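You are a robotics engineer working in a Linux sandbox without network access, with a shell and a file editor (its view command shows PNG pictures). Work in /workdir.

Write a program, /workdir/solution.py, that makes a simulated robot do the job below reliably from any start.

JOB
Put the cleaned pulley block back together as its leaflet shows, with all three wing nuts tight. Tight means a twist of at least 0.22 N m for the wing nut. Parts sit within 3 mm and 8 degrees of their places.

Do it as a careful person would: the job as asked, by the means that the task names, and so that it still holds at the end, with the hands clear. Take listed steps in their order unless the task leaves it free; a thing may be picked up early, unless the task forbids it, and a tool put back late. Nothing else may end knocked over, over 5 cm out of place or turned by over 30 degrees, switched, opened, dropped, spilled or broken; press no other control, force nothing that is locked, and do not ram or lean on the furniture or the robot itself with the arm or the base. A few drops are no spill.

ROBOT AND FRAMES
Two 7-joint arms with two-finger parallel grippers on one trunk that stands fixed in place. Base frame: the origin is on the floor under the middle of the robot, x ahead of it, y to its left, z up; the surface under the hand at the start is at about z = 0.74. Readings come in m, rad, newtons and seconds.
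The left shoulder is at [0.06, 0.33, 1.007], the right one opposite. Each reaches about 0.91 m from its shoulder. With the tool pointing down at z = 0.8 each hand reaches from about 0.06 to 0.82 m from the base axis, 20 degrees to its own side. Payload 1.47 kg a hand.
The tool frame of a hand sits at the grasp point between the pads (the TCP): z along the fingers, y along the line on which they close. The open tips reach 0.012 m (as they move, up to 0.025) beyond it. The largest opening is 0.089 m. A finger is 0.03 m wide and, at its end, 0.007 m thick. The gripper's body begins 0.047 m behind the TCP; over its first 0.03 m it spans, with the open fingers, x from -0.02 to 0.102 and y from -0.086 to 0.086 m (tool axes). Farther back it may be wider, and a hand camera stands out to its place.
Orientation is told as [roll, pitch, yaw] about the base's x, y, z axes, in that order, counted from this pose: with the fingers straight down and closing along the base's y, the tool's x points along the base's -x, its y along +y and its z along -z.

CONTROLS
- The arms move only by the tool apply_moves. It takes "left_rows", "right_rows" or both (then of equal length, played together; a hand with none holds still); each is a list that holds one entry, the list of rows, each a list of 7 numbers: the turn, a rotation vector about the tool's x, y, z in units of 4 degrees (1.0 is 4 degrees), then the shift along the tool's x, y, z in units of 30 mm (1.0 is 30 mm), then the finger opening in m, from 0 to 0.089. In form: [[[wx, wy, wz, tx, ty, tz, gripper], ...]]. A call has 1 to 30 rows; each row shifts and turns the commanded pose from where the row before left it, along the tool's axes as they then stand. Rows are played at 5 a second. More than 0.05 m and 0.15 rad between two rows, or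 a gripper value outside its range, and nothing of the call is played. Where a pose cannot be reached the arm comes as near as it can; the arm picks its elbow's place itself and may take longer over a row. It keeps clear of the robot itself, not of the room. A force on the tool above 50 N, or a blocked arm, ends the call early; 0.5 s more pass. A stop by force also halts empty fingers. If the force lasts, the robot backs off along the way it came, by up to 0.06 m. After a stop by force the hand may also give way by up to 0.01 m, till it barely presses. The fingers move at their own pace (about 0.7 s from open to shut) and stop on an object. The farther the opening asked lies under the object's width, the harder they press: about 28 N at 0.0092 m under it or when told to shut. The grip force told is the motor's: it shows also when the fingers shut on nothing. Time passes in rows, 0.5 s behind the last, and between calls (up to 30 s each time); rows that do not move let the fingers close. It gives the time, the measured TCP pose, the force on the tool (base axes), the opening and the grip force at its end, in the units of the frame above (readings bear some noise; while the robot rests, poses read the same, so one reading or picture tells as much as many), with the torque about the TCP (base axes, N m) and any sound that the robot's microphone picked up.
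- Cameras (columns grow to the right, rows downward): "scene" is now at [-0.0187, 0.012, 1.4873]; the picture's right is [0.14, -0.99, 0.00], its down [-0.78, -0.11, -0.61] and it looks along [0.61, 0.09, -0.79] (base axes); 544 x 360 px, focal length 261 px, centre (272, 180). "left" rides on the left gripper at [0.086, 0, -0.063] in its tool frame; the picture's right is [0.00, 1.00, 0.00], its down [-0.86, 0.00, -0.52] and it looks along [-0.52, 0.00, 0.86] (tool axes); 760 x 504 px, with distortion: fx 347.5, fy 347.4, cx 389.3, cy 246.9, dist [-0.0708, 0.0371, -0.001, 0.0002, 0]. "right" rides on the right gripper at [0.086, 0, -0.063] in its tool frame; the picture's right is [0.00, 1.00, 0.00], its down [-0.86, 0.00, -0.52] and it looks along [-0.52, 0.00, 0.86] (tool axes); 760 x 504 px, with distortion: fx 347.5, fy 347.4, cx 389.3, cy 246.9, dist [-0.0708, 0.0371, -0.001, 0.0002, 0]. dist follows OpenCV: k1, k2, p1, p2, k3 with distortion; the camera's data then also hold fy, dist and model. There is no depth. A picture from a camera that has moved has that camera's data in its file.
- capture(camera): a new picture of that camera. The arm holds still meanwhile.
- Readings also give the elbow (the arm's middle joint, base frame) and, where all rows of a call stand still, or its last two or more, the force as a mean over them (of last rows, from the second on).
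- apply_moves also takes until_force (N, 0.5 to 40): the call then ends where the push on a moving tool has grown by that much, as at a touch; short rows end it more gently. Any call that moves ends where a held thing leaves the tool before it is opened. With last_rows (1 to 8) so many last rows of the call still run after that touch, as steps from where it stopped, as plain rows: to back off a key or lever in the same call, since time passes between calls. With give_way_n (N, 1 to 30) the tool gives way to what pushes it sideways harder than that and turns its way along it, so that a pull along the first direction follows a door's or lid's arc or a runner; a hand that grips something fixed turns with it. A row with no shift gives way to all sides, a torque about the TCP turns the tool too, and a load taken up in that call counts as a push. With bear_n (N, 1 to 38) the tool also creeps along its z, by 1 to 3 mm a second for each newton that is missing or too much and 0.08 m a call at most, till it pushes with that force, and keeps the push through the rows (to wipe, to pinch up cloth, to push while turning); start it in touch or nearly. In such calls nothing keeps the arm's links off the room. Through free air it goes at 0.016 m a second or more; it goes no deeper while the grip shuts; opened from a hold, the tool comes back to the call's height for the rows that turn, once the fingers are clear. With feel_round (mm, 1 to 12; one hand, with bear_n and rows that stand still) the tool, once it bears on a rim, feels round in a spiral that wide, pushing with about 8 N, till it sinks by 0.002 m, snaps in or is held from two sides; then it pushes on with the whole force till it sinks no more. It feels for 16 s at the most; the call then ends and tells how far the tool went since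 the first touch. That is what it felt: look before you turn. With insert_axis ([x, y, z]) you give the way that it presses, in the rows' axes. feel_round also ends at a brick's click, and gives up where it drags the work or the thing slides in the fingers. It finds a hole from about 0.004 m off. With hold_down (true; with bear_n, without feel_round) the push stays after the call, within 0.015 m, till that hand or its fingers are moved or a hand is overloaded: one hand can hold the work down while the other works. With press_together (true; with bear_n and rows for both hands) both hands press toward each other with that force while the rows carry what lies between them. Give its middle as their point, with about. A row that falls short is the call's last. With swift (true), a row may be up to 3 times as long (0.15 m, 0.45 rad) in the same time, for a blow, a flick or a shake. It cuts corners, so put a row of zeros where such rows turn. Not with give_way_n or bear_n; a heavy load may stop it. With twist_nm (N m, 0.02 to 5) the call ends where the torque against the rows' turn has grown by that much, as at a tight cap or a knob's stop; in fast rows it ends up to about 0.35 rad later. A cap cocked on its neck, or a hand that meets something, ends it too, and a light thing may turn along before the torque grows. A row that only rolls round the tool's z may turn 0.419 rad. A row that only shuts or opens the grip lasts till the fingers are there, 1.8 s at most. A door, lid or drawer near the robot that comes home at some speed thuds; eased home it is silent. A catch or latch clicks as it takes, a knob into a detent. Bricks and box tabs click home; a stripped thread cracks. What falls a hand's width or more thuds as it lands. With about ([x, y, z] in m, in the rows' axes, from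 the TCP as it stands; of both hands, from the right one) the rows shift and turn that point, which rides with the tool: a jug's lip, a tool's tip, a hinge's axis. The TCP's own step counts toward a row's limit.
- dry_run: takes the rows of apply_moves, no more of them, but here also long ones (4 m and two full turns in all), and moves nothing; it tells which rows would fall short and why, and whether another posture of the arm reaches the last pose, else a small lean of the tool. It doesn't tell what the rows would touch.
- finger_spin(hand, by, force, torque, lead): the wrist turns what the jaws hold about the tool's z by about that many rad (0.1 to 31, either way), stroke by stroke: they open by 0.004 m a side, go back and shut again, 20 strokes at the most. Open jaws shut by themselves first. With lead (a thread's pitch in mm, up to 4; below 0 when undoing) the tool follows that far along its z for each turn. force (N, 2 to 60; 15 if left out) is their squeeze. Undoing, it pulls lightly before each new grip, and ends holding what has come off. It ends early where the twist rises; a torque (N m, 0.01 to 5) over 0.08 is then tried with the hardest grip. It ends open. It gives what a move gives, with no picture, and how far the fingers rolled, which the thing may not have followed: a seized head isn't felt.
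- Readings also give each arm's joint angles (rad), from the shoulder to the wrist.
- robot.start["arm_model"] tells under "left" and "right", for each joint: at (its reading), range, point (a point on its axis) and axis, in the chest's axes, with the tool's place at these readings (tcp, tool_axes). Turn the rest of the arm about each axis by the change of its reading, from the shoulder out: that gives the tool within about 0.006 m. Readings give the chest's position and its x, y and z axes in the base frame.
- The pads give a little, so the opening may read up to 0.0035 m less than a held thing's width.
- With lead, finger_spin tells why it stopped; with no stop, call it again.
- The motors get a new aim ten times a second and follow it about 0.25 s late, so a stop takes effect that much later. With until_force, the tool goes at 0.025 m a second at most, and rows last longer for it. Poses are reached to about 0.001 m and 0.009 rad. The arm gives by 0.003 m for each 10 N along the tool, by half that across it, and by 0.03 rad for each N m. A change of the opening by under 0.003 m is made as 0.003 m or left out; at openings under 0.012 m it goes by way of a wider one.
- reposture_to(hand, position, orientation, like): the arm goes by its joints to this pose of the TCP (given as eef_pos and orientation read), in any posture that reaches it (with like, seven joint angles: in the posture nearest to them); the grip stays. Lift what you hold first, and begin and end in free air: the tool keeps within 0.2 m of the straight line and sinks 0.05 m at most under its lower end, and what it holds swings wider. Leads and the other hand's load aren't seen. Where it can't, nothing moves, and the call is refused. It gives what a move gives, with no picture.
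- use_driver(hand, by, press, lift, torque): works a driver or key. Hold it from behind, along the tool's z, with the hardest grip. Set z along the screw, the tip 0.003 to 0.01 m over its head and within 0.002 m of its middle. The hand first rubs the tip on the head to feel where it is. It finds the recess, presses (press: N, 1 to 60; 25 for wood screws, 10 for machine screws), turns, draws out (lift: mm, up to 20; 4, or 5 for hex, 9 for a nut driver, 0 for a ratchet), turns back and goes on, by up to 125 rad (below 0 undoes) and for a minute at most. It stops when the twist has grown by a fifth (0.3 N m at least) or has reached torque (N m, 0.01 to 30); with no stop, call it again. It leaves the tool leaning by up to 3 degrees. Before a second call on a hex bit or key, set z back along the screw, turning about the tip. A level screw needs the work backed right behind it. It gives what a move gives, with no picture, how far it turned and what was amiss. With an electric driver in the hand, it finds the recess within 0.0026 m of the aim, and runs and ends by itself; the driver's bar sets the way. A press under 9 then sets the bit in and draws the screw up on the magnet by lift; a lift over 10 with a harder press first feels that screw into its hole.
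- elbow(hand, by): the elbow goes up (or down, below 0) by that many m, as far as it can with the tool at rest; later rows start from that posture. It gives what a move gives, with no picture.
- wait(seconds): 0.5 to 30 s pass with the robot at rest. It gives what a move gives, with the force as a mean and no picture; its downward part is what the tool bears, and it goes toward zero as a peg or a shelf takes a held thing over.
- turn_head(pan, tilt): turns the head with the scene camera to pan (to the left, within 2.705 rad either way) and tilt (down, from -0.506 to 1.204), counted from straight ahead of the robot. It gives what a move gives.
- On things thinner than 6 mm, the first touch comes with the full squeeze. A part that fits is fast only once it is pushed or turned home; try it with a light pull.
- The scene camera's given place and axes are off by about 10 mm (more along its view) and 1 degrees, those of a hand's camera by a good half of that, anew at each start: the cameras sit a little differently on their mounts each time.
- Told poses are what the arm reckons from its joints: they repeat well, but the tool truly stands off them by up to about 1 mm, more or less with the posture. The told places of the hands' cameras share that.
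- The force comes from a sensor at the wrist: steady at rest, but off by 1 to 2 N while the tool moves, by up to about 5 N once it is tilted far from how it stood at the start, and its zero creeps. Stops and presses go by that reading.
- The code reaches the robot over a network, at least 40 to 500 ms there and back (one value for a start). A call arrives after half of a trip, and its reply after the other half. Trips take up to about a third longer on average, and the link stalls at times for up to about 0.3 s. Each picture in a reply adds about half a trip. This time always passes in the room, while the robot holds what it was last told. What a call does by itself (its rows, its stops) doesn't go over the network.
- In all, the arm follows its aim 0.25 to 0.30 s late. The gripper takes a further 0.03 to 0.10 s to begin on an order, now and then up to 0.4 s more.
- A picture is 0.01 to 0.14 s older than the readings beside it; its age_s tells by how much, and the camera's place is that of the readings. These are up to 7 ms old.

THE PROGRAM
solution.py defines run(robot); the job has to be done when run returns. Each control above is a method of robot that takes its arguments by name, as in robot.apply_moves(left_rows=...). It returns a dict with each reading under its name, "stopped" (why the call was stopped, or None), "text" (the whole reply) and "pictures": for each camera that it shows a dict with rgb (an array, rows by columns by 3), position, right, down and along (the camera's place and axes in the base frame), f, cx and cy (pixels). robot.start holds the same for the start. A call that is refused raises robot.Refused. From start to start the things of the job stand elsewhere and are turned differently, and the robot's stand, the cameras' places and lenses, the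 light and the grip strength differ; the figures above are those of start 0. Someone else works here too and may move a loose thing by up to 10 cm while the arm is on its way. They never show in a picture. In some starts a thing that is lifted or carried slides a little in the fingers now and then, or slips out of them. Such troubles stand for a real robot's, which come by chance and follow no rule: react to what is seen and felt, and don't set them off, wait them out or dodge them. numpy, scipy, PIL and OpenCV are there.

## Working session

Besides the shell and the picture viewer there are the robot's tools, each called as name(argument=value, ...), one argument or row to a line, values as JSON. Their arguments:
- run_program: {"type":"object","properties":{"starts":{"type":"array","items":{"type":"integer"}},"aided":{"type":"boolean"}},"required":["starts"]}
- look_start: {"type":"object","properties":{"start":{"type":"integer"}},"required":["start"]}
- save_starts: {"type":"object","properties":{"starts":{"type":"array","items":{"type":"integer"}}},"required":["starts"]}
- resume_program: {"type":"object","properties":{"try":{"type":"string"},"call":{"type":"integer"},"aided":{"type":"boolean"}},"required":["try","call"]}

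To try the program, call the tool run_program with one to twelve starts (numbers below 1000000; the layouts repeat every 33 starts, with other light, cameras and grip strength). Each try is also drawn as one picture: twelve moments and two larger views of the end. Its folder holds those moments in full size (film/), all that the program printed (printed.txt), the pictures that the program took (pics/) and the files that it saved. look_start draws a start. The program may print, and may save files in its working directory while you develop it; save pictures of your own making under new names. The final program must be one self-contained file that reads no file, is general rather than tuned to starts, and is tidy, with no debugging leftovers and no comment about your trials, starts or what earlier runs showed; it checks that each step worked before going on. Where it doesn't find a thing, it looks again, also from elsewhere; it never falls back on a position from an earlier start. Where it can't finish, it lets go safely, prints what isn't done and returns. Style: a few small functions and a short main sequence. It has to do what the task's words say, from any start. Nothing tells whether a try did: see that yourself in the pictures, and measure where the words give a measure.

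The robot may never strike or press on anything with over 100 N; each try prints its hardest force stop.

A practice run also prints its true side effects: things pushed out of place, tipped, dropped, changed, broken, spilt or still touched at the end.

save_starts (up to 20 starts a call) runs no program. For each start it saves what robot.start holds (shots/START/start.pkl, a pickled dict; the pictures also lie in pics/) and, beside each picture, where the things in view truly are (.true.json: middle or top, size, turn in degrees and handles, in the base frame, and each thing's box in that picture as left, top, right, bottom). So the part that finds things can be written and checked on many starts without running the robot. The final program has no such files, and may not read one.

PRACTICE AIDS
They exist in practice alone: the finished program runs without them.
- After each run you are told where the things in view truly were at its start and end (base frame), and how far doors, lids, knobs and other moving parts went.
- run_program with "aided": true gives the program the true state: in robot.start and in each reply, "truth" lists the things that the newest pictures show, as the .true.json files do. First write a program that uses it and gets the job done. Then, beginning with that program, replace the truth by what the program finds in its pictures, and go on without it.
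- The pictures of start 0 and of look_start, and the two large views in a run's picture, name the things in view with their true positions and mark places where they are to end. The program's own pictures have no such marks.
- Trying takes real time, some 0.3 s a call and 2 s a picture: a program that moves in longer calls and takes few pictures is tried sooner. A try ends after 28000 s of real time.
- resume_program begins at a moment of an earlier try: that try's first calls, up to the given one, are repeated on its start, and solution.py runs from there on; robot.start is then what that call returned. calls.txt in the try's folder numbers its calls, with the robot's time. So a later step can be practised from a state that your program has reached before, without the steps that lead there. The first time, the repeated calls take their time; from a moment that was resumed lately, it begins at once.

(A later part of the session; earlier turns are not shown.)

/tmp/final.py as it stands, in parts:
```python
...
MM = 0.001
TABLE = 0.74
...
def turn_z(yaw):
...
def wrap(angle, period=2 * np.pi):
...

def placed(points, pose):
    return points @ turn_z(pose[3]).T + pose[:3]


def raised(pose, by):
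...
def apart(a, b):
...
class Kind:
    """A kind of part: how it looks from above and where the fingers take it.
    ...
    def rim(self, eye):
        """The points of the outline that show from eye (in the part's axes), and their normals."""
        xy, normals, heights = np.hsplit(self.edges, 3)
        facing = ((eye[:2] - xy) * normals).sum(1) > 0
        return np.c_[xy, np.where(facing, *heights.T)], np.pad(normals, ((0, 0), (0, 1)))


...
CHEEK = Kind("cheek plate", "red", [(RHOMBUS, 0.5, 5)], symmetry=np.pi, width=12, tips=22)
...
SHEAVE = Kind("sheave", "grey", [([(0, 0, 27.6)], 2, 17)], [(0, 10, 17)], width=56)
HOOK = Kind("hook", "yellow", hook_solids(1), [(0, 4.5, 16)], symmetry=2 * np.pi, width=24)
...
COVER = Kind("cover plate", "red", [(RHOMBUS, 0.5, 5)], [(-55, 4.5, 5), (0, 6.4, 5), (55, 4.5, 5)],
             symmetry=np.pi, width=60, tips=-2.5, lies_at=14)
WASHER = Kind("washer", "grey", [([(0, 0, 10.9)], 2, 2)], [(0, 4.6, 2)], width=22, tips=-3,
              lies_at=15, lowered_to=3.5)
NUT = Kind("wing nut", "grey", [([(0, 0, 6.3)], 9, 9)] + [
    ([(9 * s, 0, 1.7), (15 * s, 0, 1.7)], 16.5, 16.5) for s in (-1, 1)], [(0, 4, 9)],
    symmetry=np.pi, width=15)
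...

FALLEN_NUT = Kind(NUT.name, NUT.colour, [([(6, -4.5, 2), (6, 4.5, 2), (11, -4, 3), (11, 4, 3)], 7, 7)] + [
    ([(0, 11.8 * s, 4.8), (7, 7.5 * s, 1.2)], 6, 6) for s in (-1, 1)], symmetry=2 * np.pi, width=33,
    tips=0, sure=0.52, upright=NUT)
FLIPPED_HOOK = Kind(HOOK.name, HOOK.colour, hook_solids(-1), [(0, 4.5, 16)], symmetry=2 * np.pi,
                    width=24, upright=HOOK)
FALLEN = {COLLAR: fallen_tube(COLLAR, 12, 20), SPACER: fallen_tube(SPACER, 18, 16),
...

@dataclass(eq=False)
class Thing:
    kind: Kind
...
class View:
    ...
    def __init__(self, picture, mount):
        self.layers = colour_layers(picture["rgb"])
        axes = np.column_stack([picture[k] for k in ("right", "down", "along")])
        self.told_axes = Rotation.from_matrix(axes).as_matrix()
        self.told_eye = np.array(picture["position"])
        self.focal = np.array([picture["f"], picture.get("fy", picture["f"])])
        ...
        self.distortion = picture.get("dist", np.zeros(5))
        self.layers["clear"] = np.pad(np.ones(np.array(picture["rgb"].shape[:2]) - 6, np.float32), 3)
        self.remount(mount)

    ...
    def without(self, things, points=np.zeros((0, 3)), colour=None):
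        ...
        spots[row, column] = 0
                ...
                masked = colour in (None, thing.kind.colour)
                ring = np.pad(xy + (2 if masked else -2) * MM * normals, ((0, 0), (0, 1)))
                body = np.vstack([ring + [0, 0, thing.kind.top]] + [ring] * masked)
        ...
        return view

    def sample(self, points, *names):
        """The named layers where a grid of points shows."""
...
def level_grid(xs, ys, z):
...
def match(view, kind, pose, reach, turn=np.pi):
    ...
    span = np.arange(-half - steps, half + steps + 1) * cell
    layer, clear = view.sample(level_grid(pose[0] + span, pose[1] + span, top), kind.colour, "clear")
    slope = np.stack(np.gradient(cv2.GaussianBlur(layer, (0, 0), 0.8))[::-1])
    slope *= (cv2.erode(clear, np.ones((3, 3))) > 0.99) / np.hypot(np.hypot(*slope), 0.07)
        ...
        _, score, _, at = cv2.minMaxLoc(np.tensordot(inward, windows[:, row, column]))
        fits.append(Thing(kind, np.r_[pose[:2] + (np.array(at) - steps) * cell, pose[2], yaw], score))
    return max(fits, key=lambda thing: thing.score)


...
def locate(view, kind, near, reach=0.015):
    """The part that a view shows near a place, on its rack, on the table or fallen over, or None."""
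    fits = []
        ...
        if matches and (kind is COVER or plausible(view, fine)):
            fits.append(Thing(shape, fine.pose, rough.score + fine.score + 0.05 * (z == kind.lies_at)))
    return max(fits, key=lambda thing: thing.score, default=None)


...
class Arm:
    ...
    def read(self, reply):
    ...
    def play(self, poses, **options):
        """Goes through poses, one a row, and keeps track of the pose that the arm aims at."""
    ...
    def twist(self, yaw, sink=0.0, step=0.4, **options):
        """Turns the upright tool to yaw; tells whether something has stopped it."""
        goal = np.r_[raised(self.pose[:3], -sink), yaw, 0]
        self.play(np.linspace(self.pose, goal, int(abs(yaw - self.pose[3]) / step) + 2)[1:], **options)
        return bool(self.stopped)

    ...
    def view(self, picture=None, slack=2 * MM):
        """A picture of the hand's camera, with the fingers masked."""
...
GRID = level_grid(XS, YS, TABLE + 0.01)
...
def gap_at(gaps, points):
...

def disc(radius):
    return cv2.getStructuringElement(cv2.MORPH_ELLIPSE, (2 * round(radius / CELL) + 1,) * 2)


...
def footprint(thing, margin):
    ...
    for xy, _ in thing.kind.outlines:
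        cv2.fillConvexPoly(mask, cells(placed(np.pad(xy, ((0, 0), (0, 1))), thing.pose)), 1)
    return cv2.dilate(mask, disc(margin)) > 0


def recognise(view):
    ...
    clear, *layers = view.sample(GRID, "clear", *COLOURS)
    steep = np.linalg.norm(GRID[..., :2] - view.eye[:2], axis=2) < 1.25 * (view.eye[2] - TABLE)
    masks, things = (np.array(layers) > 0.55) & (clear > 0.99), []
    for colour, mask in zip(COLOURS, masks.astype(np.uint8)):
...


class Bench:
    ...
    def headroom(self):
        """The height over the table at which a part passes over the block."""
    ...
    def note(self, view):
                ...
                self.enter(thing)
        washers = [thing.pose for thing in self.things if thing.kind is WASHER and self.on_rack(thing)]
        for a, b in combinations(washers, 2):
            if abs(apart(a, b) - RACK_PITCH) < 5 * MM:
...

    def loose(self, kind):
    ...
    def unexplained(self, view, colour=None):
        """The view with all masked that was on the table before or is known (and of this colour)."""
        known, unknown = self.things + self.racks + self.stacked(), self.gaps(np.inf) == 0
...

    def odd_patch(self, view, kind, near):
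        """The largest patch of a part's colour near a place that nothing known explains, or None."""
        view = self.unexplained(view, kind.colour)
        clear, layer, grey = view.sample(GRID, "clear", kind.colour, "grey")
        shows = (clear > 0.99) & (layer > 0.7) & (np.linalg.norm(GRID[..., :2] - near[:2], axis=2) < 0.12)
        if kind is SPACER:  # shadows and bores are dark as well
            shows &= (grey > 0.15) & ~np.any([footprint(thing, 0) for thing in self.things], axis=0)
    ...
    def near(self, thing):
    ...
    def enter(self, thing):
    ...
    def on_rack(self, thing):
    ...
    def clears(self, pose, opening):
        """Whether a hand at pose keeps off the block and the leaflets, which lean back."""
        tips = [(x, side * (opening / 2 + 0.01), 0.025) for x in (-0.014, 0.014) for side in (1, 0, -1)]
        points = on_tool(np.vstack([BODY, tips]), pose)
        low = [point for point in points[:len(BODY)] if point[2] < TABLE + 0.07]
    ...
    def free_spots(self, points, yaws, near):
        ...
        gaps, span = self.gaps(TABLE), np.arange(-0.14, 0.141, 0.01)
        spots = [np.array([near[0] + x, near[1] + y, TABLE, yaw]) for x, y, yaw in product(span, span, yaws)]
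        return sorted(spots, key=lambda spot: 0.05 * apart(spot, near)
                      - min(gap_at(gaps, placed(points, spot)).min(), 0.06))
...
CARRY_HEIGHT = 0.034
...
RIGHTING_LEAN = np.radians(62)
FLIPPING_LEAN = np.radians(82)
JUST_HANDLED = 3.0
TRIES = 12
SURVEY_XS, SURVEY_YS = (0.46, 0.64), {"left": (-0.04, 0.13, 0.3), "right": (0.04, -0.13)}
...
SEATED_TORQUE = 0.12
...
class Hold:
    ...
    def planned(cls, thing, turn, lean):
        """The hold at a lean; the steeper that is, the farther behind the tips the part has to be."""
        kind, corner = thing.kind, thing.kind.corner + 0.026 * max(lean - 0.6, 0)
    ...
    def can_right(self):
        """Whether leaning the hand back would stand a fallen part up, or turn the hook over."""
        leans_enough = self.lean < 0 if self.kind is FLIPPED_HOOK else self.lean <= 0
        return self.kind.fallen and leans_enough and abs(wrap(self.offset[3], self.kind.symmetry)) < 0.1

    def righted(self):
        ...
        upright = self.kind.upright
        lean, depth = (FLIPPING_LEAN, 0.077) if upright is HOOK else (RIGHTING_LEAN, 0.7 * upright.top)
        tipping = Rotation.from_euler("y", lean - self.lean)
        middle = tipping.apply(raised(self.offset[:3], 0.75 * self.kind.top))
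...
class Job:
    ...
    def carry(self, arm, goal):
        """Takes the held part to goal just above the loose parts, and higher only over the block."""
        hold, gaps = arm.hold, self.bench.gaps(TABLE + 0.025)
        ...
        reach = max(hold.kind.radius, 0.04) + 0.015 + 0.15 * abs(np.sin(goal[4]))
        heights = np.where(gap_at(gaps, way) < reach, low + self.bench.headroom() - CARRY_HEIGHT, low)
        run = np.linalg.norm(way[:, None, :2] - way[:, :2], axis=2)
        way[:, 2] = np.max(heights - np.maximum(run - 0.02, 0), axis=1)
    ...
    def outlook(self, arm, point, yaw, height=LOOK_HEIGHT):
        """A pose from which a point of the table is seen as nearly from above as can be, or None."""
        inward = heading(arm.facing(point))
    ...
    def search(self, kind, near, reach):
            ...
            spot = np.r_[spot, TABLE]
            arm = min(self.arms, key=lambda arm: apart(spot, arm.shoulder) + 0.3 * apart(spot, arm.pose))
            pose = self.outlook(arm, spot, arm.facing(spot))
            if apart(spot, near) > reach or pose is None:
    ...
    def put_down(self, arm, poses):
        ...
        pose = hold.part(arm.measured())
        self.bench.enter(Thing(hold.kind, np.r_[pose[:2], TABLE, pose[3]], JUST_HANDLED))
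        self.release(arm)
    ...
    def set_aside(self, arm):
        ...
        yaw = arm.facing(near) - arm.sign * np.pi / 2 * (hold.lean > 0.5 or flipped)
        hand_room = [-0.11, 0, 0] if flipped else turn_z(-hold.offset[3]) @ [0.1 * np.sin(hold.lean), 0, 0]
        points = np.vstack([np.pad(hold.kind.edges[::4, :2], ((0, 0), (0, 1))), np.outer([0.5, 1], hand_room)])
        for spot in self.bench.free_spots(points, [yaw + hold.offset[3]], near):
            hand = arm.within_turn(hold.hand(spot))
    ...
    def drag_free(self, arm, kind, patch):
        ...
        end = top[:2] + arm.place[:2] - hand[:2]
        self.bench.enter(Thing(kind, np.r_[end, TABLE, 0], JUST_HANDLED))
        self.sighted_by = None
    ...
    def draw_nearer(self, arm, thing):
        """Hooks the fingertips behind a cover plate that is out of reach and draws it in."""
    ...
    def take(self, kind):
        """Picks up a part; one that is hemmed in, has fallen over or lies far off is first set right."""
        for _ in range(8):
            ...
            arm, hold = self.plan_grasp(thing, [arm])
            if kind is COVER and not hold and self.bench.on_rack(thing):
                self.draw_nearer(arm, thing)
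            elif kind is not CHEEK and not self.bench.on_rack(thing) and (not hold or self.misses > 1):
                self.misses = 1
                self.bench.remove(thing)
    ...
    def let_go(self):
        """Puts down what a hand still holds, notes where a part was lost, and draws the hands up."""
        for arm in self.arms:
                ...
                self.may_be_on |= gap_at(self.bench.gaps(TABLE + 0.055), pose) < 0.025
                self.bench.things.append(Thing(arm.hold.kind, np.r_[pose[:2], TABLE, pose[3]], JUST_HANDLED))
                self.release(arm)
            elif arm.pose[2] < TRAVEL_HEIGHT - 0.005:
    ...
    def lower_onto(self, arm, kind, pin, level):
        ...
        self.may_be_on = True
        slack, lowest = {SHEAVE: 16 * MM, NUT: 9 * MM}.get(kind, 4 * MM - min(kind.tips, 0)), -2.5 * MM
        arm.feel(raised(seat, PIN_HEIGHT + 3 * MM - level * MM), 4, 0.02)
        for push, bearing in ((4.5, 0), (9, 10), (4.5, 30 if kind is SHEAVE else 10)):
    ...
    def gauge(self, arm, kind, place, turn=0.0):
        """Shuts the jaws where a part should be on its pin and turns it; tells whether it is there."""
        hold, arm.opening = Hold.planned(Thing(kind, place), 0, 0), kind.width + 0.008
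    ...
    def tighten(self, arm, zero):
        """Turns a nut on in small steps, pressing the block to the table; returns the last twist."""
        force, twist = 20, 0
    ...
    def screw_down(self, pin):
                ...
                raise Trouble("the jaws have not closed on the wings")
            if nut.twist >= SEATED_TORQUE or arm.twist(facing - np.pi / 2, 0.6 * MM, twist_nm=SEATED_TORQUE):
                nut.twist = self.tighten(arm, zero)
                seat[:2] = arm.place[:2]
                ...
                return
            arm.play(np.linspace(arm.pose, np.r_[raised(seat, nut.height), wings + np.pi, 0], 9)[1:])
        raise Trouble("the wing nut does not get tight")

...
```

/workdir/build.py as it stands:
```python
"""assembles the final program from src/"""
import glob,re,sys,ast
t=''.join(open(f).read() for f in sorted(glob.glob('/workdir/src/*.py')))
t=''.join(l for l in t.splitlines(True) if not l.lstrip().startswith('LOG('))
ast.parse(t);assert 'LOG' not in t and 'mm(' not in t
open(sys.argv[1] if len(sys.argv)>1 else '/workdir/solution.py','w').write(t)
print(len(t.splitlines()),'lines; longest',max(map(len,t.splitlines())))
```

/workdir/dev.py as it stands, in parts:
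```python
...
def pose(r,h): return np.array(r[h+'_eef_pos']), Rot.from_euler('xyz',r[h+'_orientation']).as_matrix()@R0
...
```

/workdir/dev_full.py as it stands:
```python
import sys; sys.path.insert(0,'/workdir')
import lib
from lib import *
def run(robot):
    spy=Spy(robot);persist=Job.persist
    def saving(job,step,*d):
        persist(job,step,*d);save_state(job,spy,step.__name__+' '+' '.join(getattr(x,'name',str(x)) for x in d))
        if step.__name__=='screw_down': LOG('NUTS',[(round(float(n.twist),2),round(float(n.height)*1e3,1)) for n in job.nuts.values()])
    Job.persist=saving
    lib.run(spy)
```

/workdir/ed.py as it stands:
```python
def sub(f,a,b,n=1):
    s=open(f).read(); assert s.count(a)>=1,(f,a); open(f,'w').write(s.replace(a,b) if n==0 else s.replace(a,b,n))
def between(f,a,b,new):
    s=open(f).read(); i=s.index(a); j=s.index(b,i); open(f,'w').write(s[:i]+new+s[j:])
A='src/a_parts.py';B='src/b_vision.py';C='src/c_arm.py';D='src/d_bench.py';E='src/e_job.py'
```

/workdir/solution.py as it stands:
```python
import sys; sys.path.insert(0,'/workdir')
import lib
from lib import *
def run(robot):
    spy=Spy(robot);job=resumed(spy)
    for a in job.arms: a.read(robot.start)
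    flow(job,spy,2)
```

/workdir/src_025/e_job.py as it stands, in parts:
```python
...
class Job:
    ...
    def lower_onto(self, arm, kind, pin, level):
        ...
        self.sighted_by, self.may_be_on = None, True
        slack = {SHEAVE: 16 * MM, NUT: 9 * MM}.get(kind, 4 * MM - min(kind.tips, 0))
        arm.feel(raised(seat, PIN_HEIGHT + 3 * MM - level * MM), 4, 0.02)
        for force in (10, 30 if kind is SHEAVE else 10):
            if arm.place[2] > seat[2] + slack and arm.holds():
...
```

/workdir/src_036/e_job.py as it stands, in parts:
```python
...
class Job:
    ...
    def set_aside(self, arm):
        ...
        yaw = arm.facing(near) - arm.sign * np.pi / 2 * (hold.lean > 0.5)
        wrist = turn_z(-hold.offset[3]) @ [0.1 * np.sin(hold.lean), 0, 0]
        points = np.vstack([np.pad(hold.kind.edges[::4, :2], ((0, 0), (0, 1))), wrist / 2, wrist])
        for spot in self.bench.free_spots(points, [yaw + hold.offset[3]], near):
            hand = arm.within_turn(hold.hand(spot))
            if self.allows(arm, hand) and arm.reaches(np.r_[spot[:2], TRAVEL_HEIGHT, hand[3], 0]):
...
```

```bash
cd /workdir && python - <<'EOF'
from ed import *
between(A,'FALLEN_NUT = Kind(','FLIPPED_HOOK =','''FALLEN_NUT = Kind(
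    NUT.name, NUT.colour, [([(6, -4.5, 2), (6, 4.5, 2), (11, -4, 3), (11, 4, 3)], 7, 7)]
    + [([(0, 11.8 * s, 4.8), (7, 7.5 * s, 1.2)], 6, 6) for s in (-1, 1)],
    symmetry=2 * np.pi, width=33, tips=0, sure=0.52, upright=NUT)
''')
sub(B,'''        self.layers["clear"] = np.pad(np.ones(np.array(picture["rgb"].shape[:2]) - 6, np.float32), 3)
''','''        self.layers["clear"] = np.pad(np.ones_like(self.layers["red"])[3:-3, 3:-3], 3)
''')
sub(B,'''    layer, clear = view.sample(level_grid(pose[0] + span, pose[1] + span, top), kind.colour, "clear")
''','''    grid = level_grid(pose[0] + span, pose[1] + span, top)
    layer, clear = view.sample(grid, kind.colour, "clear")
''')
sub(B,'''        fits.append(Thing(kind, np.r_[pose[:2] + (np.array(at) - steps) * cell, pose[2], yaw], score))
''','''        shift = (np.array(at) - steps) * cell
        fits.append(Thing(kind, np.r_[pose[:2] + shift, pose[2], yaw], score))
''')
sub(B,'"""The part that a view shows near a place, on its rack, on the table or fallen over, or None."""','"""The part that a view shows near a place (on its rack, on the table or fallen), or None."""')
sub(B,'''            fits.append(Thing(shape, fine.pose, rough.score + fine.score + 0.05 * (z == kind.lies_at)))
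''','''            score = rough.score + fine.score + 0.05 * (z == kind.lies_at)
            fits.append(Thing(shape, fine.pose, score))
''')
sub(C,'''        self.play(np.linspace(self.pose, goal, int(abs(yaw - self.pose[3]) / step) + 2)[1:], **options)
''','''        count = int(abs(yaw - self.pose[3]) / step) + 1
        self.play(np.linspace(self.pose, goal, count + 1)[1:], **options)
''')
sub(D,'''        washers = [thing.pose for thing in self.things if thing.kind is WASHER and self.on_rack(thing)]
''','''        washers = [thing.pose for thing in self.loose(WASHER) if self.on_rack(thing)]
''')
sub(D,'"""The view with all masked that was on the table before or is known (and of this colour)."""','"""The view with all masked that was there before or is known (and of this colour)."""')
sub(D,'''"""The largest patch of a part's colour near a place that nothing known explains, or None."""''','''"""The largest unexplained patch of a part's colour near a place, or None."""''')
sub(D,'''        shows = (clear > 0.99) & (layer > 0.7) & (np.linalg.norm(GRID[..., :2] - near[:2], axis=2) < 0.12)
''','''        shows = (clear > 0.99) & (layer > 0.7) & within(0.12, near)
''')
sub(D,'''    steep = np.linalg.norm(GRID[..., :2] - view.eye[:2], axis=2) < 1.25 * (view.eye[2] - TABLE)
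''','''    steep = within(1.25 * (view.eye[2] - TABLE), view.eye)
''')
sub(D,'''def disc(radius):''','''def within(radius, point):
    return np.linalg.norm(GRID[..., :2] - point[:2], axis=2) < radius


def disc(radius):''')
sub(D,'''        tips = [(x, side * (opening / 2 + 0.01), 0.025) for x in (-0.014, 0.014) for side in (1, 0, -1)]
''','''        tips = list(product((-0.014, 0.014), np.array([1, 0, -1]) * (opening / 2 + 0.01), [0.025]))
''')
sub(D,'''        spots = [np.array([near[0] + x, near[1] + y, TABLE, yaw]) for x, y, yaw in product(span, span, yaws)]
''','''        spots = np.array(list(product(near[0] + span, near[1] + span, [TABLE], yaws)))
''')
sub(E,'"""The hold at a lean; the steeper that is, the farther behind the tips the part has to be."""','"""The hold at a lean; the steeper that is, the farther behind the tips the part is."""')
sub(E,'''        return self.kind.fallen and leans_enough and abs(wrap(self.offset[3], self.kind.symmetry)) < 0.1
''','''        kind = self.kind
        return kind.fallen and leans_enough and abs(wrap(self.offset[3], kind.symmetry)) < 0.1
''')
sub(E,'''        leans_enough = self.lean < 0 if self.kind is FLIPPED_HOOK else self.lean <= 0
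        kind = self.kind
''','''        kind = self.kind
        leans_enough = self.lean < 0 if kind is FLIPPED_HOOK else self.lean <= 0
''')
sub(E,'''        lean, depth = (FLIPPING_LEAN, 0.077) if upright is HOOK else (RIGHTING_LEAN, 0.7 * upright.top)
''','''        lean = FLIPPING_LEAN if upright is HOOK else RIGHTING_LEAN
        depth = HOOK_LENGTH if upright is HOOK else 0.7 * upright.top
''')
sub(E,'''JUST_HANDLED = 3.0
''','''HOOK_LENGTH = 0.077
JUST_HANDLED = 3.0
''')
sub(E,'"""Takes the held part to goal just above the loose parts, and higher only over the block."""','"""Takes the held part to goal just above the loose parts, higher only over the block."""')
sub(E,'''        heights = np.where(gap_at(gaps, way) < reach, low + self.bench.headroom() - CARRY_HEIGHT, low)
''','''        heights = low + (gap_at(gaps, way) < reach) * (self.bench.headroom() - CARRY_HEIGHT)
''')
sub(E,'"""A pose from which a point of the table is seen as nearly from above as can be, or None."""','"""A pose that shows a point of the table as nearly from above as can be, or None."""')
sub(E,'''            arm = min(self.arms, key=lambda arm: apart(spot, arm.shoulder) + 0.3 * apart(spot, arm.pose))
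''','''            arm = min(self.arms, key=lambda a: apart(spot, a.shoulder) + 0.3 * apart(spot, a.pose))
''')
sub(E,'''        hand_room = [-0.11, 0, 0] if flipped else turn_z(-hold.offset[3]) @ [0.1 * np.sin(hold.lean), 0, 0]
        points = np.vstack([np.pad(hold.kind.edges[::4, :2], ((0, 0), (0, 1))), np.outer([0.5, 1], hand_room)])
''','''        wrist = turn_z(-hold.offset[3]) @ [0.1 * np.sin(hold.lean), 0, 0]
        hand_room = np.outer([0.5, 1], [-0.11, 0, 0] if flipped else wrist)
        points = np.vstack([in_space(hold.kind.edges[::4, :2]), hand_room])
''')
sub(A,'''def placed(points, pose):''','''def in_space(xy):
    return np.pad(xy, ((0, 0), (0, 1)))


def placed(points, pose):''')
sub(A,'np.pad(normals, ((0, 0), (0, 1)))','in_space(normals)')
sub(B,'np.pad(xy + (2 if masked else -2) * MM * normals, ((0, 0), (0, 1)))','in_space(xy + (2 if masked else -2) * MM * normals)')
sub(D,'np.pad(xy, ((0, 0), (0, 1)))','in_space(xy)')
sub(E,'"""Picks up a part; one that is hemmed in, has fallen over or lies far off is first set right."""','"""Picks up a part; one that is hemmed in, fallen over or far off is first set right."""')
sub(E,'''            if kind is COVER and not hold and self.bench.on_rack(thing):
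                self.draw_nearer(arm, thing)
            elif kind is not CHEEK and not self.bench.on_rack(thing) and (not hold or self.misses > 1):
''','''            on_rack = self.bench.on_rack(thing)
            if kind is COVER and on_rack and not hold:
                self.draw_nearer(arm, thing)
            elif kind is not CHEEK and not on_rack and (not hold or self.misses > 1):
''')
sub(E,'"""Puts down what a hand still holds, notes where a part was lost, and draws the hands up."""','"""Puts down what a hand still holds, notes where a part was lost, and lifts the hands."""')
sub(E,'''                self.bench.things.append(Thing(arm.hold.kind, np.r_[pose[:2], TABLE, pose[3]], JUST_HANDLED))
''','''                self.bench.things.append(left_at(arm.hold.kind, pose))
''')
sub(E,'self.bench.enter(Thing(hold.kind, np.r_[pose[:2], TABLE, pose[3]], JUST_HANDLED))','self.bench.enter(left_at(hold.kind, pose))')
sub(E,'self.bench.enter(Thing(kind, np.r_[end, TABLE, 0], JUST_HANDLED))','self.bench.enter(left_at(kind, np.r_[end, 0, 0]))')
sub(E,'''@dataclass
class Hold:''','''def left_at(kind, pose):
    """A part that a hand has left on the table under pose; this outweighs any sighting."""
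    return Thing(kind, np.r_[pose[:2], TABLE, pose[3]], JUST_HANDLED)


@dataclass
class Hold:''')
sub(E,'''        slack, lowest = {SHEAVE: 16 * MM, NUT: 9 * MM}.get(kind, 4 * MM - min(kind.tips, 0)), -2.5 * MM
''','''        slack = {SHEAVE: 16 * MM, NUT: 9 * MM}.get(kind, 4 * MM - min(kind.tips, 0))
        lowest = -2.5 * MM
''')
sub(E,'"""Shuts the jaws where a part should be on its pin and turns it; tells whether it is there."""','"""Shuts the jaws where a part should be and turns it; tells whether it is there."""')
sub(E,'"""Turns a nut on in small steps, pressing the block to the table; returns the last twist."""','"""Turns a nut on in small steps, pressing the block down; returns the last twist."""')
sub(E,'''            if nut.twist >= SEATED_TORQUE or arm.twist(facing - np.pi / 2, 0.6 * MM, twist_nm=SEATED_TORQUE):
''','''            if (nut.twist >= SEATED_TORQUE
                    or arm.twist(facing - np.pi / 2, 0.6 * MM, twist_nm=SEATED_TORQUE)):
''')
sub(E,'''            arm.play(np.linspace(arm.pose, np.r_[raised(seat, nut.height), wings + np.pi, 0], 9)[1:])
''','''            half_back = np.r_[raised(seat, nut.height), wings + np.pi, 0]
            arm.play(np.linspace(arm.pose, half_back, 9)[1:])
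''')
EOF
python build.py /tmp/final.py; python - <<'EOF'
import ast,re
t=open('/tmp/final.py').read();tree=ast.parse(t)
names=set()
for n in ast.walk(tree):
    if isinstance(n,(ast.FunctionDef,ast.ClassDef)): names.add(n.name)
    if isinstance(n,ast.Name) and isinstance(n.ctx,ast.Store): names.add(n.id)
    if isinstance(n,ast.Attribute) and isinstance(n.ctx,ast.Store): names.add(n.attr)
    if isinstance(n,ast.alias): names.add(n.asname or n.name)
print([n for n in names if len(re.findall(r'\b'+re.escape(n)+r'\b',t))<2])
for f in ast.walk(tree):
    if isinstance(f,ast.FunctionDef):
        st={n.id for n in ast.walk(f) if isinstance(n,ast.Name) and isinstance(n.ctx,ast.Store)}|{a.arg for a in f.args.args}
        ld={n.id for n in ast.walk(f) if isinstance(n,ast.Name) and isinstance(n.ctx,ast.Load)}
        if st-ld-{'_','self'}: print(f.name,st-ld)
print(sorted(((f.end_lineno-f.lineno+1,f.name) for f in ast.walk(tree) if isinstance(f,ast.FunctionDef)),reverse=True)[:12])
EOF
cp dev_full.py solution.py
```

```text
1418 lines; longest 100
[]
[(35, 'screw_down'), (29, 'plan_grasp'), (25, 'lower_onto'), (23, 'recognise'), (23, 'pick'), (23, 'match'), (23, 'find_edges'), (22, 'drag_free'), (20, 'take'), (20, 'play'), (20, '__init__'), (19, 'solve_mount')]
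```

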